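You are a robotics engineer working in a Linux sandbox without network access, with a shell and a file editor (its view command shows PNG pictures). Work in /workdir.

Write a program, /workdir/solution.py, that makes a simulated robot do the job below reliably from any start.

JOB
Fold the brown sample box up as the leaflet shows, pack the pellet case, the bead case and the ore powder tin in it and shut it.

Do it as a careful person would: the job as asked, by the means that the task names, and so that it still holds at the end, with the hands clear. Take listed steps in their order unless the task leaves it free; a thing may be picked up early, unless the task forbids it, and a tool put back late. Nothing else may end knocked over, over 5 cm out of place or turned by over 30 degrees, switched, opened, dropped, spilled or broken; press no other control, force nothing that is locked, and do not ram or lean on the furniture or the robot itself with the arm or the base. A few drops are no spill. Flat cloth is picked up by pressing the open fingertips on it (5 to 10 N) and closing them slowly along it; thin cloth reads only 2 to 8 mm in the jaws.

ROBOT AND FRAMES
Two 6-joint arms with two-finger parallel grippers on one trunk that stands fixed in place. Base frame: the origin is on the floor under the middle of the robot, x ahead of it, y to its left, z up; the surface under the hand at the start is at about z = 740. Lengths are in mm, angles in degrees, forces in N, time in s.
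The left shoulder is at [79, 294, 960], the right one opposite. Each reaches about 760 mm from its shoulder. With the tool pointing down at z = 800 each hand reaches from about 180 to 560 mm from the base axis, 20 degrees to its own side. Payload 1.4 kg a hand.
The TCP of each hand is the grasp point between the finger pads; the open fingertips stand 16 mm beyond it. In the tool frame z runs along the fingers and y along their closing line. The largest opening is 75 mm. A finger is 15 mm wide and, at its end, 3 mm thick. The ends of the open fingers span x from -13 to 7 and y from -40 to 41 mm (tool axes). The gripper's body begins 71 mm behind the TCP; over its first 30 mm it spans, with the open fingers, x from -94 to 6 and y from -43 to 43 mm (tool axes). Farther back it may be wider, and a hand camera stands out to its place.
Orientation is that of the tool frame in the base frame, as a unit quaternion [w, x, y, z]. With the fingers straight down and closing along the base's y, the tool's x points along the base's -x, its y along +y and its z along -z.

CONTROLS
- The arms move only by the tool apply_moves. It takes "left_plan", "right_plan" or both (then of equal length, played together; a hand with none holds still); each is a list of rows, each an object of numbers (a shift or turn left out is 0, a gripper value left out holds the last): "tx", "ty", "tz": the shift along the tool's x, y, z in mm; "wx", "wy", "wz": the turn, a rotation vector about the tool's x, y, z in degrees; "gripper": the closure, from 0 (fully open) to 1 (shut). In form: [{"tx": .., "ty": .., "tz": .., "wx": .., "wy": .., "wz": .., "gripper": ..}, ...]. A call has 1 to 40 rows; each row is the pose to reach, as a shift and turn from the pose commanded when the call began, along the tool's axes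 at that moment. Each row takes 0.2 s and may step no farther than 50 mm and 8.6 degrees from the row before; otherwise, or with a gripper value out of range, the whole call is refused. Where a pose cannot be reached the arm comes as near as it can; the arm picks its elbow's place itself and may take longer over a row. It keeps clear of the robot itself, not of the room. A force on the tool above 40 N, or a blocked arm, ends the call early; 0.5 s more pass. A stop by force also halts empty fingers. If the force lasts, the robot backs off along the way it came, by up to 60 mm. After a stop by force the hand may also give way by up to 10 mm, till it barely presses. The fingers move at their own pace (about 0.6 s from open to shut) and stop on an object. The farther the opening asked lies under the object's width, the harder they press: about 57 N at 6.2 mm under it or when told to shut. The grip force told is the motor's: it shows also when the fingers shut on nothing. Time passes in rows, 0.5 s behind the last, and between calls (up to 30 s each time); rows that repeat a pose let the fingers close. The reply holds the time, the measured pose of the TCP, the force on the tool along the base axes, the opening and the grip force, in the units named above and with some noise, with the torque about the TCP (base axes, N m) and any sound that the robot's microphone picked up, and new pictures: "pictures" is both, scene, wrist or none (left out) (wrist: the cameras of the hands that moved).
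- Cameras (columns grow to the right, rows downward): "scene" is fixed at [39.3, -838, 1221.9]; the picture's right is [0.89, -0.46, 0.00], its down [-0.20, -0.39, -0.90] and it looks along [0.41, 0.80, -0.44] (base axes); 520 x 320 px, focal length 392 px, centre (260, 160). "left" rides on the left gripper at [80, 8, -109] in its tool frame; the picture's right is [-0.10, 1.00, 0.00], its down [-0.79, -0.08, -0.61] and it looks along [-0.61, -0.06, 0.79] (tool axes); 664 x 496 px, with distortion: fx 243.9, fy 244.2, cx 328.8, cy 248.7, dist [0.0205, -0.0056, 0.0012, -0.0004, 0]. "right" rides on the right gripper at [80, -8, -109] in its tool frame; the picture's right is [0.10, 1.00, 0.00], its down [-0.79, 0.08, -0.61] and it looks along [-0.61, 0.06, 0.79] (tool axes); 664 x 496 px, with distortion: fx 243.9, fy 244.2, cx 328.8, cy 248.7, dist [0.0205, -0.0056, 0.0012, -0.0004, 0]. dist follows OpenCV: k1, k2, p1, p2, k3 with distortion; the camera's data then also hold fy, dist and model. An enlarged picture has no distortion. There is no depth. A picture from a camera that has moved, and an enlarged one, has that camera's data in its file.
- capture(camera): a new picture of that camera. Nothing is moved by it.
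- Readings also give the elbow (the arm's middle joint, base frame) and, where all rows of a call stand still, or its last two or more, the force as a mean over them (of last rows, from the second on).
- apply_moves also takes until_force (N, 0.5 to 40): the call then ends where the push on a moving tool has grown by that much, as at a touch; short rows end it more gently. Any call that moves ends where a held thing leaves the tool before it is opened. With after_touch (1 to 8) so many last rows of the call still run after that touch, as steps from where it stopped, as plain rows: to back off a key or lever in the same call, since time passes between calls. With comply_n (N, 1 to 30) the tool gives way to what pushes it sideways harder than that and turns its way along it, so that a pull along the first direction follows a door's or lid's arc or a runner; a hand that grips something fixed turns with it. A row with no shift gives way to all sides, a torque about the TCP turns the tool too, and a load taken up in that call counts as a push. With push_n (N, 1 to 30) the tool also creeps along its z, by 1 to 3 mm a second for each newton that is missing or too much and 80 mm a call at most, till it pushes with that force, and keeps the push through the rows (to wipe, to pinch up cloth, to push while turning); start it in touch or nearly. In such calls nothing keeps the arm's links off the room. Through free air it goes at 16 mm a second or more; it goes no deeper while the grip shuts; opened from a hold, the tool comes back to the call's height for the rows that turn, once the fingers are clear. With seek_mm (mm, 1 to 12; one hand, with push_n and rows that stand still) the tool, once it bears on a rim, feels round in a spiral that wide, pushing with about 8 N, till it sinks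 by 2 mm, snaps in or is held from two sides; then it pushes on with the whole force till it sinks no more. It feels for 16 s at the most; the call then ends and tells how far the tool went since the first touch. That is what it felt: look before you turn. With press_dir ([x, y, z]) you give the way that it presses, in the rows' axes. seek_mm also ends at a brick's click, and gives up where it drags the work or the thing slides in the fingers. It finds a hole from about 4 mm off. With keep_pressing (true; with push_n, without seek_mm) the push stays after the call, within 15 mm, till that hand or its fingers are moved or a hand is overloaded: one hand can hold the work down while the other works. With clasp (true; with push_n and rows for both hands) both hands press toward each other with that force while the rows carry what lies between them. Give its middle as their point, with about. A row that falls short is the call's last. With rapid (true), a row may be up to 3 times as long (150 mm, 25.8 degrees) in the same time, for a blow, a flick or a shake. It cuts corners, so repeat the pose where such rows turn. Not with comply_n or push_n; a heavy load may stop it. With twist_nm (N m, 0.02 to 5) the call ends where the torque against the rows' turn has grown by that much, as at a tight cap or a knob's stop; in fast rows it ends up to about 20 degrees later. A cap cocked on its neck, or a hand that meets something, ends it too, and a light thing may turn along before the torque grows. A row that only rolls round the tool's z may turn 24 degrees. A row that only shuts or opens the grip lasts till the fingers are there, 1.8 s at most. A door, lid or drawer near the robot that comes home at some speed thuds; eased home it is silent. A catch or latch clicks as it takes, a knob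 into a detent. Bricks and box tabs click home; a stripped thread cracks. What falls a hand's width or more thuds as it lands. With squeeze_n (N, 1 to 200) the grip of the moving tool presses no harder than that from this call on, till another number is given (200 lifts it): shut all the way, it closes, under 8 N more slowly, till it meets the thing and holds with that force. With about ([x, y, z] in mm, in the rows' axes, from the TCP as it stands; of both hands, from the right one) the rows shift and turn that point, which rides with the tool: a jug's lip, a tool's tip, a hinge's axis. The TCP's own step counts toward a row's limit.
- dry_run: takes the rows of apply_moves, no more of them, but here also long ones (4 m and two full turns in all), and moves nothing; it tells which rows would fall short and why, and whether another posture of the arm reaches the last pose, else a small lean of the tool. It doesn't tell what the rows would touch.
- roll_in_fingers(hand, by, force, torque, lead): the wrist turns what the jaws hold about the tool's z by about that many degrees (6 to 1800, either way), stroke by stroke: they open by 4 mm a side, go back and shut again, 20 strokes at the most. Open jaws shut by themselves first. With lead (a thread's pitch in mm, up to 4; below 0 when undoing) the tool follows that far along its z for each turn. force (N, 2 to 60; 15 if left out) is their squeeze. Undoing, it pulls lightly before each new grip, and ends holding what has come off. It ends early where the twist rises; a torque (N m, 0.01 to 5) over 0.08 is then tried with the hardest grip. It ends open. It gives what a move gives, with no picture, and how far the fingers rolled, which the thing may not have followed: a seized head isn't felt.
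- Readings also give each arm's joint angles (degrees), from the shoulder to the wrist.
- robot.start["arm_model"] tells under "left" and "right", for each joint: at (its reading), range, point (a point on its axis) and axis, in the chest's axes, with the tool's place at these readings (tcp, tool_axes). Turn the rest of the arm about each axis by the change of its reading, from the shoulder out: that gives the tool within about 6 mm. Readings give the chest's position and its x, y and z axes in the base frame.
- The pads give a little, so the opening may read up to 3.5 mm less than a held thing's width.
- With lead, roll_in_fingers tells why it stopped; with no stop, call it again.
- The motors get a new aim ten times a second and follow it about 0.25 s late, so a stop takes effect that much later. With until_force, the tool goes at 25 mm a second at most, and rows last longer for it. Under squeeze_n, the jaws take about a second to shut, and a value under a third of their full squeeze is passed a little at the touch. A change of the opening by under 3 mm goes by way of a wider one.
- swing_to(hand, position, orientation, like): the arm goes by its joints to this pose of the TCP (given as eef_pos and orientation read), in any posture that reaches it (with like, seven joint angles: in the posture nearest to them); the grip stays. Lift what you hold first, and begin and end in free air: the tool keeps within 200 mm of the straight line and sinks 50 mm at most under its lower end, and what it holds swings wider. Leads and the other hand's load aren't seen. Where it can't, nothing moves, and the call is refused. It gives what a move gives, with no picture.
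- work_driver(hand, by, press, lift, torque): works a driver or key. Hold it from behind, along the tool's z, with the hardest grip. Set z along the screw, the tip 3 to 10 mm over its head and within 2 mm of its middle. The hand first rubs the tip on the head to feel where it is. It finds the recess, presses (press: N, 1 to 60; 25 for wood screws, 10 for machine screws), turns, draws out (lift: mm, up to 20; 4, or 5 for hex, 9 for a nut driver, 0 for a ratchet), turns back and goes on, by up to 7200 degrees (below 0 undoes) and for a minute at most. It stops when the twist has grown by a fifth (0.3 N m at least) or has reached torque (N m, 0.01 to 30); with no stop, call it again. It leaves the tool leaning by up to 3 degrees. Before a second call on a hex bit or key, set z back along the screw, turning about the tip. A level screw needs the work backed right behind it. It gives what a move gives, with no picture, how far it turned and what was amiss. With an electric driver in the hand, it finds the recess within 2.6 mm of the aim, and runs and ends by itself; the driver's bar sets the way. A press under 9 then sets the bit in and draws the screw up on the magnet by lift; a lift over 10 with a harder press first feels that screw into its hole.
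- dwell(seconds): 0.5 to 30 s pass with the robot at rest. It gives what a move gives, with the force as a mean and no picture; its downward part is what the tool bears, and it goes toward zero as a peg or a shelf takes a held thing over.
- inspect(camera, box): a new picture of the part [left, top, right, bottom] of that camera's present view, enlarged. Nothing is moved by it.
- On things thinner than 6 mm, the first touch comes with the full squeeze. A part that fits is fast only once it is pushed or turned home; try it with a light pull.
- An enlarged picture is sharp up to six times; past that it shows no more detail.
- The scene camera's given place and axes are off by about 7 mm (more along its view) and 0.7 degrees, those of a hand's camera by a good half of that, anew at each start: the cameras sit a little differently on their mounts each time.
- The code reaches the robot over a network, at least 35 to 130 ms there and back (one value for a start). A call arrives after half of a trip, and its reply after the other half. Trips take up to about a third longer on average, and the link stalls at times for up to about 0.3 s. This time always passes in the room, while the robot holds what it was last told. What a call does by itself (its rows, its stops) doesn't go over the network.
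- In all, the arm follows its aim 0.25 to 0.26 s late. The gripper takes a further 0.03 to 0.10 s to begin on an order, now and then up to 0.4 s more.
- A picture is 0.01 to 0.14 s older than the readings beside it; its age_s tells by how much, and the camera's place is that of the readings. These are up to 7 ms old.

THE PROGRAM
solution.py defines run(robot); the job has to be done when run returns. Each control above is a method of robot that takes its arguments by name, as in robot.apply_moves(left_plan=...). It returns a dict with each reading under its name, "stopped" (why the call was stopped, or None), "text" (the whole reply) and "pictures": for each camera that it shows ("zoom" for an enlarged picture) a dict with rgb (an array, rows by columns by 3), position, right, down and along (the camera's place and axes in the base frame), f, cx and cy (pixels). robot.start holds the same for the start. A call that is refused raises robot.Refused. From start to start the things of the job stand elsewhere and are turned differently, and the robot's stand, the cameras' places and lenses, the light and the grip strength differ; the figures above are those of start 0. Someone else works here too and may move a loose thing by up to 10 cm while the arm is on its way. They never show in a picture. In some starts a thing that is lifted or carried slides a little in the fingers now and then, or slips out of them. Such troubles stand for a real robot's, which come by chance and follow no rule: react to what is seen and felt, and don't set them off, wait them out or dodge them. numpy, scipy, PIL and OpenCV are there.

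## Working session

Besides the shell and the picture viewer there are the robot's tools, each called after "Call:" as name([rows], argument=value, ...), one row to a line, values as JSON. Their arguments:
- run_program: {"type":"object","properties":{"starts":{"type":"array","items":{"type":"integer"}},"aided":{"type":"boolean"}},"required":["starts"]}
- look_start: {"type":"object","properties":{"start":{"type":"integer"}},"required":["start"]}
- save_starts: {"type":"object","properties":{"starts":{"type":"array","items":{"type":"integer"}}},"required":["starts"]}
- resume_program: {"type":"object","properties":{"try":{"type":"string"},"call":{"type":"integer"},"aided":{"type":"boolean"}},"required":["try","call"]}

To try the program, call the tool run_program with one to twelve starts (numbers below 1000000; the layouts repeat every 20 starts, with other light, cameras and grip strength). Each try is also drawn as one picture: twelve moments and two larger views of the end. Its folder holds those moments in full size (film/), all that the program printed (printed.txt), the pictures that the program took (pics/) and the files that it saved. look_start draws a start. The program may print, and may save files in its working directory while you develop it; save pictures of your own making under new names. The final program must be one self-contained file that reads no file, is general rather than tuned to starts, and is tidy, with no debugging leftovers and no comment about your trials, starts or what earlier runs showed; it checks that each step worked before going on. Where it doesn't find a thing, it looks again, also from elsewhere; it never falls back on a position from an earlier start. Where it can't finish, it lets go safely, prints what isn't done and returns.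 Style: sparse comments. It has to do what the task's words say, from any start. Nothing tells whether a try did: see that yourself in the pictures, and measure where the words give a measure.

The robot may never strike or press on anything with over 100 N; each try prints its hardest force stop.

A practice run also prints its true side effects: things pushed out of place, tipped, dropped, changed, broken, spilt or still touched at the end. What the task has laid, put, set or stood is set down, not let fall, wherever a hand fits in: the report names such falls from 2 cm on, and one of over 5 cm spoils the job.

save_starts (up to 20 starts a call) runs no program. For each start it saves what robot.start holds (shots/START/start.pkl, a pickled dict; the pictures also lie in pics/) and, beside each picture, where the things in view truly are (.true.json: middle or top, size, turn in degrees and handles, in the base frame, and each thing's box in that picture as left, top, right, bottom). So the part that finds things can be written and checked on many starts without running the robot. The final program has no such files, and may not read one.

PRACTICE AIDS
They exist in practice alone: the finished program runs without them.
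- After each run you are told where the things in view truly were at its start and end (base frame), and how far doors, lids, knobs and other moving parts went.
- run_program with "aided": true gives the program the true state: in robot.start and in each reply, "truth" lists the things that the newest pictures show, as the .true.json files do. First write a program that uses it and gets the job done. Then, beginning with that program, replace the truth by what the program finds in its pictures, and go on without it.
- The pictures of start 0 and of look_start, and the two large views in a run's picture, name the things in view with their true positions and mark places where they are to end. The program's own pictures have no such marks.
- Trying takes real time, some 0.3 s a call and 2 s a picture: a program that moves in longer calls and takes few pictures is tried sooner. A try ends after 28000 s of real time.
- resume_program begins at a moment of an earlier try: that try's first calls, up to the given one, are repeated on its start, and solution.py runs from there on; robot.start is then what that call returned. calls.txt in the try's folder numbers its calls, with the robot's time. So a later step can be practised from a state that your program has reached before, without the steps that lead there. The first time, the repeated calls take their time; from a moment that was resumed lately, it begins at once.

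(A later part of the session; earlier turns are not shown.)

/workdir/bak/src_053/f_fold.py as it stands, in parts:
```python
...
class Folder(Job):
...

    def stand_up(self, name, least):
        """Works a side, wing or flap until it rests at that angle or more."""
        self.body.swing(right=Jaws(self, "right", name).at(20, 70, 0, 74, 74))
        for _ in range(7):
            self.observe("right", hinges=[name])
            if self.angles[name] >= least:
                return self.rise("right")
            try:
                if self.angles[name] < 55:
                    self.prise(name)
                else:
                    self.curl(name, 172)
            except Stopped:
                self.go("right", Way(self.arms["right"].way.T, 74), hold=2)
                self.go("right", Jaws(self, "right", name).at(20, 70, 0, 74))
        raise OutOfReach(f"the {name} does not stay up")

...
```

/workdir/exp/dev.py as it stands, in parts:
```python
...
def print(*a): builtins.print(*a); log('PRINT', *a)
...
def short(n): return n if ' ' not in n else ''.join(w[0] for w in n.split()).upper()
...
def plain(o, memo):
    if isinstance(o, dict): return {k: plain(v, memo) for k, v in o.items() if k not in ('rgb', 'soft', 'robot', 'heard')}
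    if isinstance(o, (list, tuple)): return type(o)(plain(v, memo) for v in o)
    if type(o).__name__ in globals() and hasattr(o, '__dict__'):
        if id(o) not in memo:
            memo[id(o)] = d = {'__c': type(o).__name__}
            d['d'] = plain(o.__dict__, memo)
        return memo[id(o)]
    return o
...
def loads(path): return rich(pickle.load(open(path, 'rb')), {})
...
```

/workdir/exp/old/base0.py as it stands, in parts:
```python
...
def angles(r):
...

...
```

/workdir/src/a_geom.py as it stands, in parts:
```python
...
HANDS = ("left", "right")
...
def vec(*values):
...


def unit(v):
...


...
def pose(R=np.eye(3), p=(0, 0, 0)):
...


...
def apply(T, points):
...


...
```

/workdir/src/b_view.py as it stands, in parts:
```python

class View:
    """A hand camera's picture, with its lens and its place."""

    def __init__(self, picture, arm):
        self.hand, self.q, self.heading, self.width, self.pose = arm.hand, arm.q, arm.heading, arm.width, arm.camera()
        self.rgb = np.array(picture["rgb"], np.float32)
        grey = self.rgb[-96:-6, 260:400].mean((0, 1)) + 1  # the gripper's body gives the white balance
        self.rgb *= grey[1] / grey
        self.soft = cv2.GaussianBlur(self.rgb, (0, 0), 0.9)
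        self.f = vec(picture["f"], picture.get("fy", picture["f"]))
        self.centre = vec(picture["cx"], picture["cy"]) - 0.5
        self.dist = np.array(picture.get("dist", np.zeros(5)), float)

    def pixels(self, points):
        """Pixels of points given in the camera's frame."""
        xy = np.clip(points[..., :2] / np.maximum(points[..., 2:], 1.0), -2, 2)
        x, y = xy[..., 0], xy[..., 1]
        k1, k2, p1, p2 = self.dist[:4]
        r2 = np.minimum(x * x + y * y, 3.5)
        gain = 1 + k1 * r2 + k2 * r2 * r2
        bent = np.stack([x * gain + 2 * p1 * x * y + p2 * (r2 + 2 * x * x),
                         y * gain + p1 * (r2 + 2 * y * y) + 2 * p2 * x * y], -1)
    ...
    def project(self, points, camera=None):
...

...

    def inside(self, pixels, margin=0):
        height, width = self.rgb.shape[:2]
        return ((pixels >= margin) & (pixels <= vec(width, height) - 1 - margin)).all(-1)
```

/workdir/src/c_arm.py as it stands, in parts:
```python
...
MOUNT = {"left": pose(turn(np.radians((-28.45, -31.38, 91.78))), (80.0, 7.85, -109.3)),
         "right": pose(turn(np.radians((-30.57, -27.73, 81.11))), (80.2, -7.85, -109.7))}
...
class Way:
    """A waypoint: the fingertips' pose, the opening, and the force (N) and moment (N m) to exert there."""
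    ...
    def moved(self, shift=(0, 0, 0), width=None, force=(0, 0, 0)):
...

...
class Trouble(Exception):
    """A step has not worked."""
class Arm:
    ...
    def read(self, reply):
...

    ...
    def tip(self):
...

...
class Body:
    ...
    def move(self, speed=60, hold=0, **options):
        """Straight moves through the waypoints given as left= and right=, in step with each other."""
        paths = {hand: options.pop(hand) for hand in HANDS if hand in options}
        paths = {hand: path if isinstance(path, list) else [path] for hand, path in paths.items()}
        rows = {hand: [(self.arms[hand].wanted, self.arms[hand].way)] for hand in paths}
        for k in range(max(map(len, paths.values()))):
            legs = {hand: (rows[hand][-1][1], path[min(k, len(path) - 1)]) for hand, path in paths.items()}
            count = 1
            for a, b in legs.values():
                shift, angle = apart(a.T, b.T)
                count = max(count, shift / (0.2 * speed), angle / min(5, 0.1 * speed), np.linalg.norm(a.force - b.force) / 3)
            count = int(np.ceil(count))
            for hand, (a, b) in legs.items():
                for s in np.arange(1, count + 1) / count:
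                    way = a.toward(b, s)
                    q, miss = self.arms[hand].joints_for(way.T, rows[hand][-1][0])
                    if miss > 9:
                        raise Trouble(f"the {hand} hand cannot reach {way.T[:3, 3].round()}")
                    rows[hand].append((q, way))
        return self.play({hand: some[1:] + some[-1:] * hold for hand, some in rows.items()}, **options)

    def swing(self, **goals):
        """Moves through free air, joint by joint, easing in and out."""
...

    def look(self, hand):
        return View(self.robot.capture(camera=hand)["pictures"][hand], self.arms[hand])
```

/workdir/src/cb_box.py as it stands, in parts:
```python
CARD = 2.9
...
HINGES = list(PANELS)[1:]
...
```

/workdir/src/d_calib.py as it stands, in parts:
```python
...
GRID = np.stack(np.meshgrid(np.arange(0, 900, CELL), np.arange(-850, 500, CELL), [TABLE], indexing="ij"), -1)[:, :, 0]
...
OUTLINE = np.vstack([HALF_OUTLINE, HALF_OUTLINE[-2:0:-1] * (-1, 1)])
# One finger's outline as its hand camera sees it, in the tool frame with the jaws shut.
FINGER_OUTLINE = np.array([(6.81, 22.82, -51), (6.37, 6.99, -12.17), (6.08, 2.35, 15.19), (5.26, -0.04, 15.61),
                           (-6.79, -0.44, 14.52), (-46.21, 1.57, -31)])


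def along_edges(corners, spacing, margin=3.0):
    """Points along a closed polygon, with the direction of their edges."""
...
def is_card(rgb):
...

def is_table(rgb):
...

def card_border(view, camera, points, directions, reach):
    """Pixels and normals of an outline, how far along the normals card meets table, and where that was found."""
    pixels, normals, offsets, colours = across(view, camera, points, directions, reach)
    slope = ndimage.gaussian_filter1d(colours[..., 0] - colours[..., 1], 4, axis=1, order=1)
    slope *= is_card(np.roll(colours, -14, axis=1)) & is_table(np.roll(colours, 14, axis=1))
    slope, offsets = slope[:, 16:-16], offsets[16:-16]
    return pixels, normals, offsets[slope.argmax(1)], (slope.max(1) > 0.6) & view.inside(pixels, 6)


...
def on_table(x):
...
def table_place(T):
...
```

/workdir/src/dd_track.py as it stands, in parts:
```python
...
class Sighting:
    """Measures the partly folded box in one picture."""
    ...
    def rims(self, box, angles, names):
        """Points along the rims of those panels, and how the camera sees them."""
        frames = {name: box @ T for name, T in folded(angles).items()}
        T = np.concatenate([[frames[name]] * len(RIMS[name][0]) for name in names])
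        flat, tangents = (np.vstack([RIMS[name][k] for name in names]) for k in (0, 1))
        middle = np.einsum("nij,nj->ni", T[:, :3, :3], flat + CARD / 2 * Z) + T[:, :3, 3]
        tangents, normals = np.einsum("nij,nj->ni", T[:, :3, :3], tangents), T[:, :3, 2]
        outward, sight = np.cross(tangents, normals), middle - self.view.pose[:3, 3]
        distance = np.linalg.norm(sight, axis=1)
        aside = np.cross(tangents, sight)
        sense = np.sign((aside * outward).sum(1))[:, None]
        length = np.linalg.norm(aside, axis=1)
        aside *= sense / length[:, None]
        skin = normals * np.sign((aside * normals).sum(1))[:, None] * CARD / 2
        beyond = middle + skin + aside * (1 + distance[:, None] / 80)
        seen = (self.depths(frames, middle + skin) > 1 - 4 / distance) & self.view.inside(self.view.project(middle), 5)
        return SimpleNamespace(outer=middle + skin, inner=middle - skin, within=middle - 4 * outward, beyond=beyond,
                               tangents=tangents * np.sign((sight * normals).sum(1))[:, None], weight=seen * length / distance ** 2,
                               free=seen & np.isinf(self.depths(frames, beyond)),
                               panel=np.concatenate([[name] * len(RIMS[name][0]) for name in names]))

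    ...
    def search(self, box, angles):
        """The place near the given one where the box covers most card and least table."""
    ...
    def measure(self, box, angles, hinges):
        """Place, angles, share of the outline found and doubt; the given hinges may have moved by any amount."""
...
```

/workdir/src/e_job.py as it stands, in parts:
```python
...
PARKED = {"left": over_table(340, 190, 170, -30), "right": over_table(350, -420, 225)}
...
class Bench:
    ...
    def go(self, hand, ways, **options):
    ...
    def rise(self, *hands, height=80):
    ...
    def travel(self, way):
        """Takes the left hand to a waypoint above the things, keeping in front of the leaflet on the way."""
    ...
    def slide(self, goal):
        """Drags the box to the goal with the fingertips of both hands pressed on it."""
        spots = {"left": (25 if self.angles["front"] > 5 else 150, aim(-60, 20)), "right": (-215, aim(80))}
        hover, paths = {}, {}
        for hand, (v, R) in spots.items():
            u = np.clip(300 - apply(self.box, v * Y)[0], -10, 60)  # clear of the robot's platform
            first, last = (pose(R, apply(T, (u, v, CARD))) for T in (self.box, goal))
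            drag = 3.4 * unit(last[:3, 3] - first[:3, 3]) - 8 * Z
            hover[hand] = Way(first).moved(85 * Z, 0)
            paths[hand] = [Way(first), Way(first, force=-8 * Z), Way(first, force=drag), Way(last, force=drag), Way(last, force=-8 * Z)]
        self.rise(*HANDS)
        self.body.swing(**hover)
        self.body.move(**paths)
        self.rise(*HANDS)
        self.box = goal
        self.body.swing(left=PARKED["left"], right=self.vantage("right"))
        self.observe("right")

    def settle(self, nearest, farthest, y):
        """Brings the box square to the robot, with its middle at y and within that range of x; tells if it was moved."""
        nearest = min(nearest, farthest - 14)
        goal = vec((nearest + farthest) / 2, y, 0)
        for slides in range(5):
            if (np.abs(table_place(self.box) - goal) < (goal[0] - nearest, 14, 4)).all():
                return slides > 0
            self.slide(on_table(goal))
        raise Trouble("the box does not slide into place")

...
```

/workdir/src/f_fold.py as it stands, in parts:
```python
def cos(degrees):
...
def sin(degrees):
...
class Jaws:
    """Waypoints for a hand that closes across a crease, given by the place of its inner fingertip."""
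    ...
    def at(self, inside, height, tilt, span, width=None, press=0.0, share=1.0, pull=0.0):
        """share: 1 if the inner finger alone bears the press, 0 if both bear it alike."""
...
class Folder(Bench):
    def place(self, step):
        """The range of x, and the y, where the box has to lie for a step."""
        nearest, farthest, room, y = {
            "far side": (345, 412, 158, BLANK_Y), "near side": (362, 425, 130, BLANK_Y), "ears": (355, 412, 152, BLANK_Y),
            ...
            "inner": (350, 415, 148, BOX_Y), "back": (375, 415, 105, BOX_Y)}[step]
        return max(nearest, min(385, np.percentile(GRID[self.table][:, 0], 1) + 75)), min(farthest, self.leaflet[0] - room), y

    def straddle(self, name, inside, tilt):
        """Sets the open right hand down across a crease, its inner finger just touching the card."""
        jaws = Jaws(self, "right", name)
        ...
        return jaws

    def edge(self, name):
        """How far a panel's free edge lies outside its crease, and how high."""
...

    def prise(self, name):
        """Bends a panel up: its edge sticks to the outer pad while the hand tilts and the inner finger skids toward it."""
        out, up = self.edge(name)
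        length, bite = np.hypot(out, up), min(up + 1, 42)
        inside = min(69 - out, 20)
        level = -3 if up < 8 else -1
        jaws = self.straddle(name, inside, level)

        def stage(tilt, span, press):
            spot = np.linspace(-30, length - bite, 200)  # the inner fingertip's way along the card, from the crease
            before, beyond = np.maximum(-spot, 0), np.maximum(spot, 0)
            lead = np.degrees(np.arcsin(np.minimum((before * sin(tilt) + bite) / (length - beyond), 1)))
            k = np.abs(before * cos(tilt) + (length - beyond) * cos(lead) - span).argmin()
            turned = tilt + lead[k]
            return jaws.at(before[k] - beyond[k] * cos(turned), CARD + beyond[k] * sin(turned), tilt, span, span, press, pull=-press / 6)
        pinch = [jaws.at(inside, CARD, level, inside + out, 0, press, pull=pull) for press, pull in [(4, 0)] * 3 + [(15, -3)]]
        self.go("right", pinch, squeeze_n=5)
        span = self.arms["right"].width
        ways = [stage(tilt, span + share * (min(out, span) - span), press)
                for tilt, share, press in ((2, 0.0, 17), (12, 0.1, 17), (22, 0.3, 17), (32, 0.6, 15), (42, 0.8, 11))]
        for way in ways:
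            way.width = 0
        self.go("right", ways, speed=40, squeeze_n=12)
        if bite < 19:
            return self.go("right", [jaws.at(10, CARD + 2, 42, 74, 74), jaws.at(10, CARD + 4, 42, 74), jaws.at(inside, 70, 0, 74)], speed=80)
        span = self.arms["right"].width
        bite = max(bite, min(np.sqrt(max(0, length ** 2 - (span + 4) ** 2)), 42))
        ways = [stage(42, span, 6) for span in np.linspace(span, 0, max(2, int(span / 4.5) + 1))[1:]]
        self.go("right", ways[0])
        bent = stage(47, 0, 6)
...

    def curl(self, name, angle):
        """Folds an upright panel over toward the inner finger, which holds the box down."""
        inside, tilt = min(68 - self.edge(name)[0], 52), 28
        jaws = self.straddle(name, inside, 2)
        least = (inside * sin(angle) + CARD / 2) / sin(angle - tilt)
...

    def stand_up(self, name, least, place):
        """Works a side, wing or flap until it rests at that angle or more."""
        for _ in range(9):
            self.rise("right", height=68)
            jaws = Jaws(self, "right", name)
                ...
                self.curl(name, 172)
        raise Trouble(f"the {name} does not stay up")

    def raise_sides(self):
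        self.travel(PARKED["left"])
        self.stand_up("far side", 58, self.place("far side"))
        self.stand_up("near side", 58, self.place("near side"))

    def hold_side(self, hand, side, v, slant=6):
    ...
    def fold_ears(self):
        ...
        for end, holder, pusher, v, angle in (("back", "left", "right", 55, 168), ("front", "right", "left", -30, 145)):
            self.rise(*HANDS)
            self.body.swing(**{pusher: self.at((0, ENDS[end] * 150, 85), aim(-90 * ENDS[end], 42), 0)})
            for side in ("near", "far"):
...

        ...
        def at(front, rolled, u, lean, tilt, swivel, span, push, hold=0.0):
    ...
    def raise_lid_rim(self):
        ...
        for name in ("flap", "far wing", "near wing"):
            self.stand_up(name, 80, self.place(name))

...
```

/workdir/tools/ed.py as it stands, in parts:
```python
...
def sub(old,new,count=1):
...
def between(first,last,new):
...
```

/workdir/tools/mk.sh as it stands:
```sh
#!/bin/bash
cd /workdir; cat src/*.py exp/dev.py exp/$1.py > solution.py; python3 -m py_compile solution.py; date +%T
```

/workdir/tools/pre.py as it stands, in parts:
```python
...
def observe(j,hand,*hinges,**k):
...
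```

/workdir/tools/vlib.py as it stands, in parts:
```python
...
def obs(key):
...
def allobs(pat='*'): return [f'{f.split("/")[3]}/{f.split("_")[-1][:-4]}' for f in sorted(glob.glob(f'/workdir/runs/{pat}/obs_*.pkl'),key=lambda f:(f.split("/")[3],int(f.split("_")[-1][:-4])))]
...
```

```bash
cd /workdir; grep -E "stand_up|PRINT" runs/056_start4/out.txt | cut -c1-130 | head -24; cat tools/pre.py | head -70
```

```text
#44 t98 stand_up:1088 r [ 411.4 -136.3   -2.4] e [ 1.4 -1.3 -0.4]  s0.96 d1.4 FS=1(0)
#51 t116 stand_up:1088 r [ 409.6 -137.5   -2.3] e [ 1.6 -1.5 -0.3]  s0.96 d1.4 FS=72(14)
#53 t118 stand_up:1088 r [ 429.9 -135.9   -2.4] e [21.9  0.1 -0.4]  s0.56 d1.6 FS=72(14) NS=43(0)
#53 t118 stand_up:1088 r [ 410.2 -136.6   -2.2] e [ 2.2 -0.6 -0.2]  s0.94 d1.1 FS=13(14) NS=1(0)
#60 t136 stand_up:1088 r [ 410.2 -135.4   -2.2] e [ 2.2 -0.4 -0.2]  s0.92 d1.1 NS=19(16)
#67 t154 stand_up:1088 r [ 417.5 -135.3   -2.6] e [ 1.5 -0.3  0.4]  s0.96 d1.1 NS=25(22)
PRINT While raising the sides: the right hand cannot reach [ 355. -132.  763.].
#77 t174 stand_up:1088 r [ 424.5 -136.7   -3.2] e [ 1.5 -1.7 -0.2]  s0.96 d1.3 FS=14(14) NS=25(31)
#84 t190 stand_up:1088 r [ 408.3 -135.    -1.3] e [ 1.3 -1.  -0.3]  s0.95 d1.5 FS=72(14) NS=25(31)
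#86 t192 stand_up:1088 r [ 422.2 -141.6    2.9] e [15.2 -7.6  3.9]  s0.40 d1.5 FS=71(14) NS=108(31)
#86 t192 stand_up:1088 r [ 408.4 -134.8   -1.4] e [ 1.4 -0.8 -0.4]  s0.95 d1.1 FS=13(14) NS=34(31)
PRINT While raising the sides: the right hand cannot reach [ 340. -133.  758.].
#96 t213 stand_up:1088 r [ 416.7 -135.3   -2.2] e [ 0.7 -1.3 -0.2]  s0.97 d1.3 FS=14(14)
#103 t229 stand_up:1088 r [ 405.9 -135.8   -1.1] e [ 1.9 -1.8 -0.1]  s0.96 d1.5 FS=72(14)
#105 t231 stand_up:1088 r [ 406.6 -133.9   -0.7] e [2.6 0.1 0.3]  s0.42 d1.3 FS=72(14) NS=43(38)
#105 t231 stand_up:1088 r [ 405.8 -135.    -1. ] e [ 1.8 -1.   0. ]  s0.95 d1.1 FS=13(14) NS=43(38)
#115 t254 stand_up:1088 r [ 400.9 -135.7   -1.3] e [ 0.9 -0.7 -0.3]  s0.94 d1.1 NS=70(70)
PRINT While folding the ears in: the left hand cannot reach [535. -89. 815.].
PRINT While folding the ears in: the left hand cannot reach [535. -89. 815.].
PRINT While folding the ears in: the left hand cannot reach [535. -89. 815.].
# kinematic rehearsal of the whole job: python3 tools/pre.py layouts [first step] [last step] [x y yaw]
import sys
exec(open('/workdir/tools/lib.py').read())
LAY=pickle.load(open('/workdir/tools/layouts.pkl','rb')); worst={}
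def where(): return '>'.join(f'{f.name}:{f.lineno}' for f in traceback.extract_stack() if ('/e_job' in f.filename or '/f_' in f.filename or '/g_' in f.filename) and f.name not in('go','run'))
def note(kind,v):
    k=(where(),kind); worst[k]=min(worst.get(k,1e9),round(float(v)))
class Fake:
    Refused=ValueError
    def __init__(s,st): s.start=st; s.t=0; s.n=0
    def apply_moves(s,**kw):
        A=J.arms; plans={h:kw[h+'_plan'] for h in HANDS if h+'_plan' in kw}; n=len(list(plans.values())[0]); s.t+=0.2*n+0.65; s.n+=1
        for k in range(n):
            for h,p in plans.items(): Q[h]=ROWS[h].pop(0); W[h]=75*(1-p[k]['gripper'])
            B=[arm_balls(A[h],Q[h],W[h]) for h in HANDS]
            g=gap_arms(*B),min(map(gap_platform,B)),min(gap_leaflet(b,L['leaflet']) for b in B),min((outside_block(b[0],vec(0,L['left']+40,0),vec(2e3,2e3,785))-b[1]).min() for b in B)
            for kind,v,lim in zip(('arms','platform','leaflet','tray'),g,(15,22,8,5)):
                if v<lim: note(kind,v)
            if SWING:
                for h in plans:
                    c,r=Way(A[h].chain.forward(Q[h])[0]@TIP,W[h]).balls(); d=[c[:,2]-TABLE-18]
                    for bd,T in zip(BOUNDS,folded(J.angles).values()):
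                        l=apply(inverse(J.box@T),c); d.append(np.hypot(np.maximum((l[:,:2]@bd[:,:2].T+bd[:,2]).max(1),0),l[:,2]))
                    v=(np.min(d,0)-r).min()
                    if v<8: note('swing-box',v)
        r=dict(stopped=None,text='')
        for h in HANDS: r.update({h+'_joint angles':np.insert(A[h].wanted,2,0),h+'_width':W[h] or 50,h+'_grasp_force':20})
        return r
_cmd=Arm.command; ROWS={h:[] for h in HANDS}; SWING=[]
def cmd(a,q,way):
    ROWS[a.hand].append(q+a.bend(q,np.zeros(6),a.errors)); c=_cmd(a,q,way)
    v=gap_platform(arm_balls(a,c,way.width))
    if v<20: note('cmd-platform',v)
    return c
Arm.command=cmd
_sw=Body.swing
def sw(s,**k):
    SWING.append(1)
    try: return _sw(s,**k)
    finally: SWING.pop()
Body.swing=sw
_jf=Arm.joints_for
def jf(a,T,near):
    q,m=_jf(a,T,near)
    if m>2 and sys._getframe(1).f_code.co_name=='move': note('miss',-m)
    return q,m
Arm.joints_for=jf
Body.look=lambda s,h: PICS.append(1)
def observe(j,hand,*hinges,**k):
    PICS.append(1); f=sys._getframe(1).f_code.co_name
    for n in hinges:
        k=seen[n]=seen.get(n,-1)+1
        if f=='stand_up': j.angles[n]=(0,10,20,33,70,88)[min(k,5)]
        elif n.endswith(' ear'): j.angles[n]=0 if k==0 else 87 if 'back' in n else 76
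        elif 'side' in n: j.angles[n]=71 if j.angles['front']<80 else 91
        elif n=='back' and f=='raise_back': j.angles[n]=25
Bench.observe=observe
Folder.check_grip=lambda *a,**k:None
Calibration.take=lambda s,v:J.box
def locate(j,name,views):
    w=j.arms['left'].way
    if name not in j.cases: j.cases[name]=L['cases'][name]
    elif sys._getframe(1).f_code.co_name=='draw_near': j.cases[name]=vec(*w.T[:2,3],j.cases[name][2]); print('    DRAW',name,j.cases[name])
    elif w.width==64: j.cases[name]=vec(*w.T[:2,3],np.degrees(np.arctan2(w.T[1,1],w.T[0,1]))); print('   ',name,'->',j.cases[name],'lean',round(np.degrees(np.arccos(-w.T[2,2]))))
Bench.locate=locate
bare_table=lambda v:(GRID[...,0]>=L['front'])&(GRID[...,0]<L['front']+495)&(GRID[...,1]<=L['left'])&(GRID[...,1]>L['left']-880)&~((GRID[...,0]>L['leaflet'][0])&(np.abs(GRID[...,1]-L['leaflet'][1])<210))&np.all([np.linalg.norm(GRID[...,:2]-c[:2],axis=2)>27 for c in L['cases'].values()],0)
find_leaflet=lambda *a:L['leaflet']
a=sys.argv[1:]; steps=STEPS[STEPS.index(a[1]) if len(a)>1 else 0:STEPS.index(a[2])+1 if len(a)>2 else None]
for s in eval(f'[{a[0]}]'):
    L=LAY[s]; R=Fake(start(s)); J=Packer(R); J.box=on_table(L['box']); Q={h:J.arms[h].q for h in HANDS}; W={h:75 for h in HANDS}; seen={}; PICS=[]; worst.clear()
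```

```bash
cd /workdir && python3 tools/see.py 056_start4/77 056_start4/115
```

```text
056_start4/77 stand_up:1088 [ 424.5 -136.7   -3.2] s0.96 d1.3 0.3s FS=14(14) NS=25(31)
056_start4/115 stand_up:1088 [ 400.9 -135.7   -1.3] s0.94 d1.1 0.3s FS=13(14) NS=70(70)
```

View /workdir/pics/v.png

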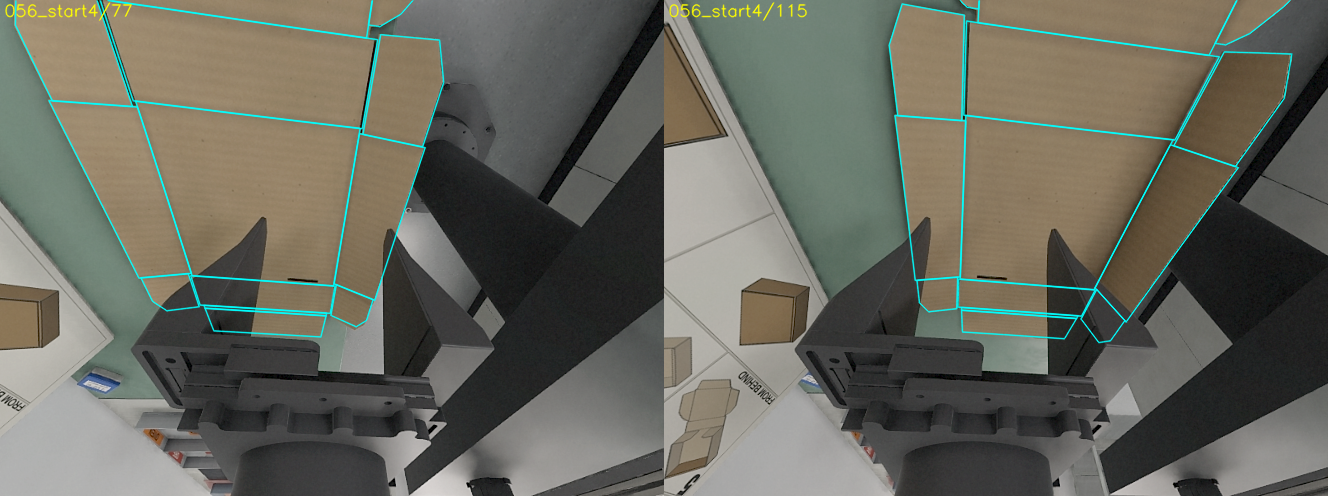

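```bash
cd /workdir && cat > tools/evalall.py <<'EOF'
# re-measures stored observations (with the true angles as the prior for the other hinges)
import sys
exec(open('/workdir/tools/vlib.py').read())
for run in sorted({k.split('/')[0] for k in allobs(sys.argv[1])}):
    E=[];S=[];A_=[];bad=[]
    for k in allobs(run):
        r=obs(k)
        if r['hinges'] is None or 'box' not in r['fresh']: continue
        ang={n:r['angles'][n] if n in r['hinges'] or abs(r['angles'][n]-r['tang'][n])<9 else r['tang'][n] for n in HINGES}
        B,A,s,d=Sighting(r['view']).measure(r['box'],ang,r['hinges']); b=r['truth']['box']
        E.append(table_place(B)-vec(*b['centre'][:2],(b['yaw']+360)%360-180)); S.append(s)
        for n in r['hinges']:
            A_.append(A[n]-r['tang'][n])
            if abs(A_[-1])>5: bad.append(f'{k.split("/")[1]}:{short(n)}={A[n]:.0f}({r["tang"][n]:.0f})')
        if s<0.82 or d>3.5: bad.append(f'{k.split("/")[1]}:s{s:.2f},d{d:.1f}')
    print(run,len(E),'sd',np.std(E,0),'share %.2f'%np.median(S),'ang %.1f'%np.median(np.abs(A_)),*bad)
EOF
python3 tools/evalall.py '05[46]*' > /tmp/before.txt
PYTHONPATH=tools python3 - <<'EOF'
from ed import *
sub('''    slope *= is_card(np.roll(colours, -14, axis=1)) & is_table(np.roll(colours, 14, axis=1))
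    slope, offsets = slope[:, 16:-16], offsets[16:-16]
    return pixels, normals, offsets[slope.argmax(1)], (slope.max(1) > 0.6) & view.inside(pixels, 6)
''','''    slope *= is_card(np.roll(colours, -14, axis=1)) & is_ground(np.roll(colours, 14, axis=1))
    slope, offsets = slope[:, 16:-16], offsets[16:-16]
    gaps = offsets[slope.argmax(1)]
    return pixels, normals, gaps, (slope.max(1) > 0.6) & view.shows(pixels + normals * gaps[:, None])
''')
sub('''def card_border(view, camera, points, directions, reach):
    """Pixels and normals of an outline, how far along the normals card meets table, and where that was found."""''','''def is_ground(rgb):
    """Table, or the grey of the floor and the robot."""
    return is_table(rgb) | (rgb[..., 0] < 1.15 * rgb[..., 2])


def card_border(view, camera, points, directions, reach):
    """Pixels and normals of an outline, how far along the normals the card ends, and where that was found."""''')
between('    def inside(self','.all(-1)','''    def shows(self, pixels):
        """Whether the pixels lie in the picture and beside the fingers."""
        columns, rows = np.int32(np.clip(pixels, 0, np.subtract(self.covered.shape[::-1], 1))).T
        return self.covered[rows, columns] == 0''')
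sub('''# One finger's outline as its hand camera sees it, in the tool frame with the jaws shut.
FINGER_OUTLINE = np.array([(6.81, 22.82, -51), (6.37, 6.99, -12.17), (6.08, 2.35, 15.19), (5.26, -0.04, 15.61),
                           (-6.79, -0.44, 14.52), (-46.21, 1.57, -31)])
''','')
sub('''class View:''','''# One finger's outline as its hand camera sees it, in the tool frame with the jaws shut.
FINGER_OUTLINE = np.array([(6.81, 22.82, -51), (6.37, 6.99, -12.17), (6.08, 2.35, 15.19), (5.26, -0.04, 15.61),
                           (-6.79, -0.44, 14.52), (-46.21, 1.57, -31)])


class View:''')
sub('''np.zeros(5)), float)
''','''np.zeros(5)), float)

    @cached_property
    def covered(self):
        covered = np.pad(np.zeros_like(self.rgb[6:-6, 6:-6, 0], np.uint8), 6, constant_values=1)
        for side in (-1, 1):
            corners = np.int32(self.project((FINGER_OUTLINE + self.width / 2 * Y) * (1, side, 1), MOUNT[self.hand]))
            cv2.polylines(cv2.fillPoly(covered, [corners], 1), [corners], True, 1, 20)
        return covered
''')
sub('self.view.inside(self.view.project(middle), 5)','self.view.shows(self.view.project(middle))')
sub('''    def look(self, hand):
''','''    def look(self, hand):
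        reply = self.robot.dwell(seconds=0.5)
        for arm in self.arms.values():
            arm.read(reply)
''')
EOF
head -12 src/a_geom.py; grep -n "inside(" src/*.py; cat tools/ed.py; tail -8 src/b_view.py
```

```text
import re
from contextlib import suppress
from types import SimpleNamespace

import numpy as np
import cv2
from scipy.spatial.transform import Rotation
from scipy.optimize import least_squares
from scipy import ndimage

HANDS = ("left", "right")
X, Y, Z = np.eye(3)
import glob
def sub(old,new,count=1):
    hits=[p for p in sorted(glob.glob('/workdir/src/*.py'))+['/workdir/exp/dev.py','/workdir/tools/pre.py'] if old in open(p).read()]
    assert len(hits)==1 and (count==0 or open(hits[0]).read().count(old)==count),(hits,old)
    s=open(hits[0]).read(); open(hits[0],'w').write(s.replace(old,new))
def between(first,last,new):
    hits=[p for p in sorted(glob.glob('/workdir/src/*.py')) if first in open(p).read()]; assert len(hits)==1,(hits,first)
    s=open(hits[0]).read(); a=s.index(first); b=s.index(last,a+1) if last else len(s); open(hits[0],'w').write(s[:a]+new+s[b:])
    def sample(self, image, points):
        pixels = self.project(points).astype(np.float32).reshape(-1, points.shape[-2], 2)
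        return cv2.remap(image, pixels, None, cv2.INTER_LINEAR).reshape(points.shape[:-1] + image.shape[2:])

    def shows(self, pixels):
        """Whether the pixels lie in the picture and beside the fingers."""
        columns, rows = np.int32(np.clip(pixels, 0, np.subtract(self.covered.shape[::-1], 1))).T
        return self.covered[rows, columns] == 0.all(-1)
```

```bash
cd /workdir && PYTHONPATH=tools python3 - <<'EOF'
from ed import *
sub('== 0.all(-1)','== 0')
sub('from types import','from functools import cached_property\nfrom types import')
sub("('rgb', 'soft',","('rgb', 'covered', 'soft',")
EOF
cat /tmp/before.txt; python3 tools/evalall.py '05[46]*'
```

```text
054_start0 33 sd [1.  1.  0.3] share 0.98 ang 0.8 84:NS=22(30) 198:s0.59,d1.5 209:s0.67,d1.2
054_start2 57 sd [0.9 0.9 0.3] share 0.98 ang 0.8 226:front=31(46) 226:top=48(21) 377:back=14(0)
056_start11 65 sd [2.1 1.4 0.3] share 0.92 ang 7.6 92:FS=13(7) 99:FS=13(7) 106:FS=14(7) 113:FS=15(6) 120:FS=15(6) 127:FS=15(6) 134:FS=15(6) 143:FS=15(6) 150:FS=15(6) 157:FS=15(6) 171:FS=15(6) 178:FS=14(6) 185:FS=15(6) 192:FS=15(6) 199:FS=15(6) 208:FS=15(6) 208:s0.79,d3.2 215:FS=15(6) 222:FS=15(6) 222:s0.81,d3.2 229:FS=15(6) 236:FS=14(6) 243:FS=15(6) 250:FS=15(6) 257:FS=15(6) 264:FS=15(6) 264:s0.74,d3.3 319:FS=11(6) 326:FS=13(6) 333:FS=13(6) 343:FS=13(6) 350:FS=13(6) 357:FS=13(6) 364:FS=13(6) 371:FS=13(6) 378:FS=12(6) 385:FS=13(6) 392:FS=12(6) 392:s0.80,d3.4 399:FS=12(6)
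056_start20 53 sd [0.9 1.1 0.3] share 0.97 ang 0.7 345:back=23(0) 345:s0.81,d1.1 356:s0.79,d1.1
056_start4 19 sd [1.5 1.  0.2] share 0.95 ang 2.3 51:FS=72(14) 53:FS=26(14) 84:FS=71(14) 103:FS=72(14) 125:NBE=82(89) 125:s0.93,d3.6 128:s0.84,d4.1
056_start6 116 sd [0.9 0.7 0.3] share 0.98 ang 0.4 251:NS=27(69) 288:FBE=83(89) 621:back=20(0) 621:flap=55(87) 621:FW=75(82) 621:s0.76,d1.2 623:back=20(0) 623:flap=59(87) 623:FW=77(82) 623:s0.75,d1.2 625:back=23(0) 636:s0.80,d1.2
054_start0 33 sd [1.  1.  0.2] share 0.98 ang 0.8 84:NS=21(30) 141:FFE=82(76) 198:s0.58,d1.5 209:s0.67,d1.2
054_start2 57 sd [0.9 0.9 0.3] share 0.98 ang 0.8 226:front=31(46) 226:top=48(21) 377:back=13(0)
056_start11 65 sd [0.5 0.5 0.3] share 0.98 ang 1.9 99:FS=80(7) 178:FS=81(6) 229:FS=82(6) 277:FS=76(5) 399:FS=81(6)
056_start20 53 sd [1.  1.2 0.3] share 0.98 ang 0.6 345:back=25(0) 345:s0.80,d1.1
056_start4 19 sd [1.3 0.6 0.3] share 0.97 ang 1.0 105:NS=43(38)
056_start6 116 sd [0.8 0.8 0.3] share 0.98 ang 0.5 251:NS=27(69) 288:FBE=83(89) 621:back=20(0) 621:flap=53(87) 621:FW=76(82) 621:s0.81,d1.2 623:back=20(0) 623:flap=58(87) 623:FW=77(82) 623:s0.78,d1.2 625:back=23(0)
```

```bash
cd /workdir && cat > tools/strokes.py <<'EOF'
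import sys,glob,re
for d in sorted(glob.glob(f'/workdir/runs/{sys.argv[1]}*')):
    out=[d.split('/')[-1]]; last=None; n=0
    for l in open(d+'/all.txt'):
        if m:=re.search(r'stand_up:\d+ r \[ *([\d.]+).* d[\d.inf]+ .*?(\w+)=(-?\d+)(\(-?\d+\))?$',l.strip()):
            if m[2]!=last: out.append(f'\n  {m[2]}@{float(m[1]):.0f}:'); last=m[2]; n=0
            n+=1
            if n<8: out.append(f'{m[3]}{m[4] or ""}')
        elif n<8 and (m:=re.search(r'(prise|curl):\d+ r .* w ([\d.]+) g (\d+)',l)):
            if float(m[2])<73 or int(m[3])>2: out.append(f'<{float(m[2]):.0f}/{m[3]}>')
        elif 'PRINT While' in l: out.append('!'+l.split(':')[1][:26])
    print(*out)
EOF
python3 tools/strokes.py '05[46]'
```

```text
054_start0 
  FS@380: 1(0) <60/4> <29/0> 6(5) <55/6> <49/8> 21(20) <65/5> <46/10> <44/17> <2/18> <2/18> 71(71) 
  NS@369: 2(1) <62/5> <42/0> 12(10) <66/4> <46/0> 20(22) <57/10> <44/9> 22(30) <59/5> <16/2> <11/1> <2/56> <2/57> 70(70) ! the box does not look as  ! the box does not look as 
054_start2 
  FS@372: 1(0) 1(0) <58/5> <27/0> 10(10) <55/4> <49/11> 22(22) <52/5> <45/12> <44/9> <2/55> <2/55> 69(68) 
  NS@350: 2(1) 1(1) <63/3> <34/0> 10(9) <60/6> <58/0> ! an arm was held up.
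 
  FS@412: 68(67) 
  NS@412: 8(8) <66/5> <24/0> 15(15) <61/3> <59/0> ! an arm was held up.
 
  FS@446: 68(66) 
  NS@446: 14(12) 13(13) <66/4> <47/8> 29(23) <65/4> <46/10> <45/8> <2/20> <2/20> 69(69) 
  flap@398: 0(0) <60/6> <36/0> 19(17) <62/3> <46/4> 37(37) <33/2> <2/14> <2/14> <2/54> <2/55> 75(74) <14/0> 90(89) 
  FW@401: 0(0) <62/4> <35/0> 10(11) <60/5> <23/0> 12(14) <60/4> <42/0> 26(30) 26(30) <58/8> <34/7> <33/10> <2/55> <2/55> 71(70) <14/0> 87(88) 
  NW@384: 1(1) <60/6> <24/0> 5(6) <60/6> <38/0> 25(26) <56/9> <38/11> <37/9> <2/19> <2/18> 70(71) 71(71) <14/0> 85(85)
056_start11 ! the left hand does not ho 
  FS@399: 2(0) <60/4> <26/0> 12(8) <52/3> <0/0> 13(7) <48/4> <0/19> 13(7) 14(7) <51/3> <0/21> 15(6) <52/3> <0/31> 15(6) ! the far side does not sta ! the far side does not sta ! the far side does not sta ! the far side does not sta
056_start20 
  FS@382: 1(0) <55/4> <49/10> 70(17) 
  NS@378: -0(0) -0(0) <63/5> <0/26> 1(1) <63/4> <38/0> 12(13) <65/3> <32/0> 13(13) <66/4> <63/0> ! an arm was held up.
 
  FS@378: 17(17) <56/6> <48/10> 30(27) <54/4> <43/11> <42/9> <2/57> <2/57> 69(69) 
  NS@371: 14(14) <60/6> <48/12> 22(22) <66/4> <46/10> <46/8> <2/57> <2/57> 67(68) 
  flap@378: -0(0) <62/3> <46/0> 23(22) <62/4> <37/10> 32(31) <59/3> <2/57> <3/14> <2/57> <2/57> 74(74) <14/0> 90(89) 
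  FW@377: 1(0) <60/6> <0/0> 2(1) <57/6> <0/26> 2(1) <60/4> <38/0> 23(20) <57/4> <39/12> 33(30) <59/4> <37/16> <36/13> <2/57> <2/57> 69(69) <14/0> 84(85) 
  NW@380: 1(1) <61/6> <24/0> 3(3) 3(3) <59/8> <28/0> 13(14) <59/6> <43/0> 27(27) <52/15> <37/10> <37/8> <2/57> <2/57> 67(69) <14/2> 80(80) ! the left hand does not ho ! the left hand does not ho ! an arm was held up.
 ! the left hand does not ho
056_start4 
  FS@411: 1(0) <61/3> <43/0> 72(14) 
  NS@430: 43(0) 1(0) <65/4> <42/0> 19(16) <66/3> <48/11> 25(22) <60/3> <45/10> <45/8> ! the right hand cannot rea 25(31) 25(31) 108(31) ! the right hand cannot rea 
  FS@417: 14(14) 72(14) 
  NS@407: 43(38) 43(38) <56/4> <11/1> <6/0> <2/55> <2/54> 70(70) ! the left hand cannot reac ! the left hand cannot reac ! the left hand cannot reac
056_start6 
  FS@332: 0(0) <61/5> <35/0> 15(14) 15(14) 15(14) <64/4> <48/13> 27(24) 26(24) 26(24) ! the far side does not sta 
  NS@324: 0(0) ! the box does not slide in 
  FS@357: 69(68) 
  NS@359: 0(0) <64/7> <3/0> 1(1) ! the box does not slide in 
  FS@357: 68(68) 
  NS@359: 1(1) <66/4> <48/0> 18(18) ! the box does not slide in 
  FS@359: 68(68) 
  NS@359: 18(18) <60/4> <47/9> 28(27) <58/5> <43/8> <44/2> <2/56> <2/56> 27(69) <44/0> <3/15> <3/15> <2/56> <2/56> 72(72) 
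  flap@354: 0(0) <61/6> <9/0> 1(1) <60/5> <43/0> 22(22) <57/7> <39/8> 32(28) <57/6> <12/0> <5/0> <2/56> <2/56> 72(72) 72(72) <14/0> 88(87) 
  FW@357: -1(0) 1(0) <60/5> <24/0> 4(4) <61/4> <10/0> 21(22) <60/3> <37/10> 31(33) 32(33) <60/4> <17/1> <11/0> <3/8> <3/10> 72(72) 
  NW@340: 0(0) 1(0) 1(0) <56/8> <15/0> 0(0) <58/8> <13/0> 0(0) <60/4> <17/0> 0(0) 0(0) <58/9> <6/0> ! the near wing does not st 
  flap@378: 87(87) 
  FW@377: 83(83) 
  NW@377: 1(1) 2(1) <54/13> <14/0> 2(2) <52/15> <20/0> 9(9) <58/7> <24/0> 15(15) <56/9> <41/10> 19(19) <56/7> <39/9> 26(26) <56/3> <37/8> <35/13> <2/44> <2/44>
```

```bash
cd /workdir && sed -n '/def solve/,$p' src/a_geom.py; tail -12 tools/pre.py | cut -c1-260
```

```text
    def solve(self, goal, q, offset=0.0):
        """Joint angles for the goal, and the miss; at a joint's limit, the position counts more than the posture."""
        low, high = self.limits.T + offset + [[1.5], [-1.5]]
        q, weight = np.clip(q, low, high), vec(1, 1, 1, 60, 60, 60)
        for _ in range(40):
            T, J = self.jacobian(q)
            miss = weight * np.r_[goal[:3, 3] - T[:3, 3], turn_of(goal[:3, :3] @ T[:3, :3].T)]
            J = J * weight[:, None]
            for _ in range(2):
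                step = np.degrees(np.linalg.solve(J.T @ J + 25 * np.eye(6), J.T @ miss))
                J[:, ((q <= low) & (step < 0)) | ((q >= high) & (step > 0))] = 0
            if np.abs(step).max() < 0.003:
                break
            q = np.clip(q + step * min(1, 25 / np.abs(step).max()), low, high)
        return q, np.linalg.norm(miss)
for s in eval(f'[{a[0]}]'):
    L=LAY[s]; R=Fake(start(s)); J=Packer(R); J.box=on_table(L['box']); Q={h:J.arms[h].q for h in HANDS}; W={h:75 for h in HANDS}; seen={}; PICS=[]; worst.clear()
    for h in HANDS: ROWS[h].clear()
    print('layout',s,L['leaflet'],L['front'],L['left']); times=[]
    for name in STEPS[:STEPS.index(steps[-1])+1]:
        if name==steps[0]:
            worst.clear()
            if len(a)>3: J.box=on_table(vec(*map(float,a[3:6]))); J.settle=lambda *a:False
        try: getattr(J,name)(); times.append(round(R.t))
        except Trouble as e: print('  TROUBLE',name,e,[f'{f.name}:{f.lineno}' for f in traceback.extract_tb(e.__traceback__)][1:-1])
    print('   t',times,'calls',R.n,'pics',len(PICS))
    for k,v in worst.items(): print('   ',*k,v)
```

```bash
cd /workdir && PYTHONPATH=tools python3 - <<'EOF'
from ed import *
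sub('''                    if miss > 9:
                        raise Trouble(f"the {hand} hand cannot reach {way.T[:3, 3].round()}")
                    rows''','''                    if miss > 16:
                        raise Trouble(f"the {hand} hand cannot reach {way.T[:3, 3].round()}")
                    rows''')
between('    def straddle(','    def edge(','''    def straddle(self, name, inside, tilt, span):
        """Sets the open right hand down across a crease, its inner finger just touching the card."""
        jaws = Jaws(self, "right", name)
        self.go("right", [jaws.at(inside, self.edge(name)[1] + 18, tilt, span, span), jaws.at(inside, 13, tilt, span)])
        self.go("right", jaws.at(inside, CARD, tilt, span, press=1), speed=14)
        return jaws

''')
between('    def prise(','    def curl(','''    def prise(self, name):
        """Bends a panel up: the inner finger stands in the crease, and the edge sticks to the outer pad while the hand tilts."""
        out, up = self.edge(name)
        length, bite, level = np.hypot(out, up), min(up + 1, 42), -3.5 if up < 10 else -1
        jaws = self.straddle(name, 5, level, out + 13)

        def stage(tilt, span, press):
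            climbed = np.linspace(0, length - bite, 100)  # the inner fingertip's way up the panel
            lead = np.degrees(np.arcsin(np.minimum(bite / (length - climbed), 1)))
            k = np.abs((length - climbed) * cos(lead) - span).argmin()
            turned = tilt + lead[k]
            return jaws.at(-climbed[k] * cos(turned), CARD + climbed[k] * sin(turned), tilt, span, 0, press, pull=-press / 6)
        pinch = jaws.at(5, CARD, level, out + 5, 0, 12, share=0.75, pull=-2)
        self.go("right", [jaws.at(5, CARD, level, out + 13, press=10), pinch], hold=2, squeeze_n=5)
        if self.arms["right"].width < out - 6:
            return self.go("right", [pinch.moved(width=out + 13), jaws.at(10, 70, 0, 74, 74)])
        self.go("right", [stage(tilt, out, press) for tilt, press in ((2, 17), (12, 17), (22, 17), (32, 15), (42, 11))], speed=40, squeeze_n=12)
        span = self.arms["right"].width
        if bite < 13 or abs(span - out) > 8 or self.arms["right"].grip_force < 3:
            return self.go("right", [jaws.at(10, CARD + 2, 42, 74, 74), jaws.at(10, CARD + 4, 42, 74), jaws.at(10, 70, 0, 74)], speed=80)
        ways = [stage(42, span, 6) for span in np.linspace(span, 0, max(2, int(span / 4.5) + 1))[1:]]
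        self.go("right", ways[0])
        bent = stage(47, 0, 6)
        bent.moment -= 0.2 * jaws.frame[:3, 1]
        self.go("right", ways + [bent], speed=80, squeeze_n=200)
        self.go("right", [stage(20, 0, 4), stage(-10, 0, 3)], speed=70)
        self.go("right", [Way(stage(-10, 0, 0).T, 40)] * 2 + [jaws.at(15, 70, 0, 74, 74)], speed=80)

''')
sub('jaws = self.straddle(name, inside, 2)','jaws = self.straddle(name, inside, 2, 74)')
between('        for _ in range(9):\n            self.rise("right", height=68)','        raise Trouble(f"the {name} does not stay up")','''        def measure():
            self.rise("right", height=68)
            self.body.swing(right=Jaws(self, "right", name).at(10, 72, 0, 74, 74))
            self.observe("right", name)
            return self.angles[name]
        for stroke in range(8):
            if (measure() if stroke or self.angles[name] else 0) >= least:
                return
            if self.settle(*place, slack=6 * bool(stroke)) or not self.angles[name]:
                measure()
            if self.angles[name] < 55:
                self.prise(name)
            else:
                self.curl(name, 172)
''')
sub('''        self.travel(PARKED["left"])
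        self.stand_up("far side", 58, self.place("far side"))
        self.stand_up("near side", 58, self.place("near side"))
''','''        self.travel(PARKED["left"])
        for name in ("far side", "near side"):
            self.stand_up(name, 58)
''')
sub('self.stand_up(name, 80, self.place(name))','self.stand_up(name, 80)')
sub('def stand_up(self, name, least, place):','def stand_up(self, name, least):')
sub('self.settle(*place, slack','self.settle(*self.place(name), slack')
between('        hover, paths = {}, {}','        self.rise(*HANDS)\n        self.box = goal','''        hover, paths, ends = {}, {}, {}
        for hand, (v, R) in spots.items():
            u = np.clip(300 - apply(self.box, v * Y)[0], -10, 60)  # clear of the robot's platform
            first, ends[hand] = (Way(pose(R, apply(T, (u, v, CARD))), force=-8 * Z) for T in (self.box, goal))
            drag = 3.4 * unit(ends[hand].T[:3, 3] - first.T[:3, 3]) - 8 * Z
            hover[hand] = first.moved(85 * Z, 0)
            paths[hand] = [first.moved(), first, first.moved(force=drag), ends[hand].moved(force=drag)]
        self.rise(*HANDS)
        self.body.swing(**hover)
        for _ in range(3):
            self.body.move(**paths)
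            short = {hand: (end.T - self.arms[hand].tip())[:3, 3] * (1, 1, 0) for hand, end in ends.items()}
            paths = {hand: arm.way.moved(np.clip(short[hand], -15, 15), force=arm.way.force) for hand, arm in self.arms.items()}
            if max(map(np.linalg.norm, short.values())) < 3:
                break
        self.body.move(**ends)
''')
between('    def settle(','        raise Trouble("the box does not slide','''    def settle(self, nearest, farthest, y, slack=0):
        """Brings the box square to the robot, with its middle at y and within that range of x; tells if it was moved."""
        nearest = min(nearest, farthest - 14)
        goal = vec((nearest + farthest) / 2, y, 0)
        for slides in range(5):
            if (np.abs(table_place(self.box) - goal) < vec(goal[0] - nearest, 14, 4) + (slack + 2 * slides) * vec(1, 1, 0.2)).all():
                return slides > 0
            self.slide(on_table(goal))
''')
sub('''        return max(nearest, min(385, np.percentile(GRID[self.table][:, 0], 1) + 75)), min(farthest, self.leaflet[0] - room), y''',
'''        front = np.percentile(GRID[self.table][:, 0], 1)
        return max(nearest, front + 88 if "near" in step else min(385, front + 75)), min(farthest, self.leaflet[0] - room), y''')
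EOF
cat > exp/a.py <<'EOF'
UNTIL, MAXFAIL = 'raise_sides', 3
def raise_sides(self):
    self.travel(PARKED["left"])
    for name in ("far side", "near side", "flap", "far wing", "near wing"):
        if self.angles[name] < 58: self.stand_up(name, 58)
Folder.raise_sides = raise_sides
EOF
python3 - <<'EOF'
exec(open('/workdir/tools/vlib.py').read())
for r in ('056_start4','056_start11','056_start6','056_start20'):
    j=loads(f'/workdir/runs/{r}/state_12.pkl'); print(np.percentile(GRID[j.table][:,0],1), j.leaflet)
EOF
python3 tools/pre.py 4,6 raise_sides raise_sides
```

```text
320.0 [ 662.5 -130.   740. ]
300.0 [ 632.5 -315.   740. ]
165.0 [ 502.5 -125.   740. ]
225.0 [ 562.5 -130.   740. ]
layout 4 [ 657.5 -140.   740. ] 315.0 300.0
   t [19, 40, 67, 125] calls 36 pics 24
layout 6 [ 507.5 -135.   740. ] 175.0 300.0
   t [20, 40, 67, 125] calls 35 pics 24
```

```bash
cd /workdir && tools/mk.sh a
```

```text
05:55:21
```

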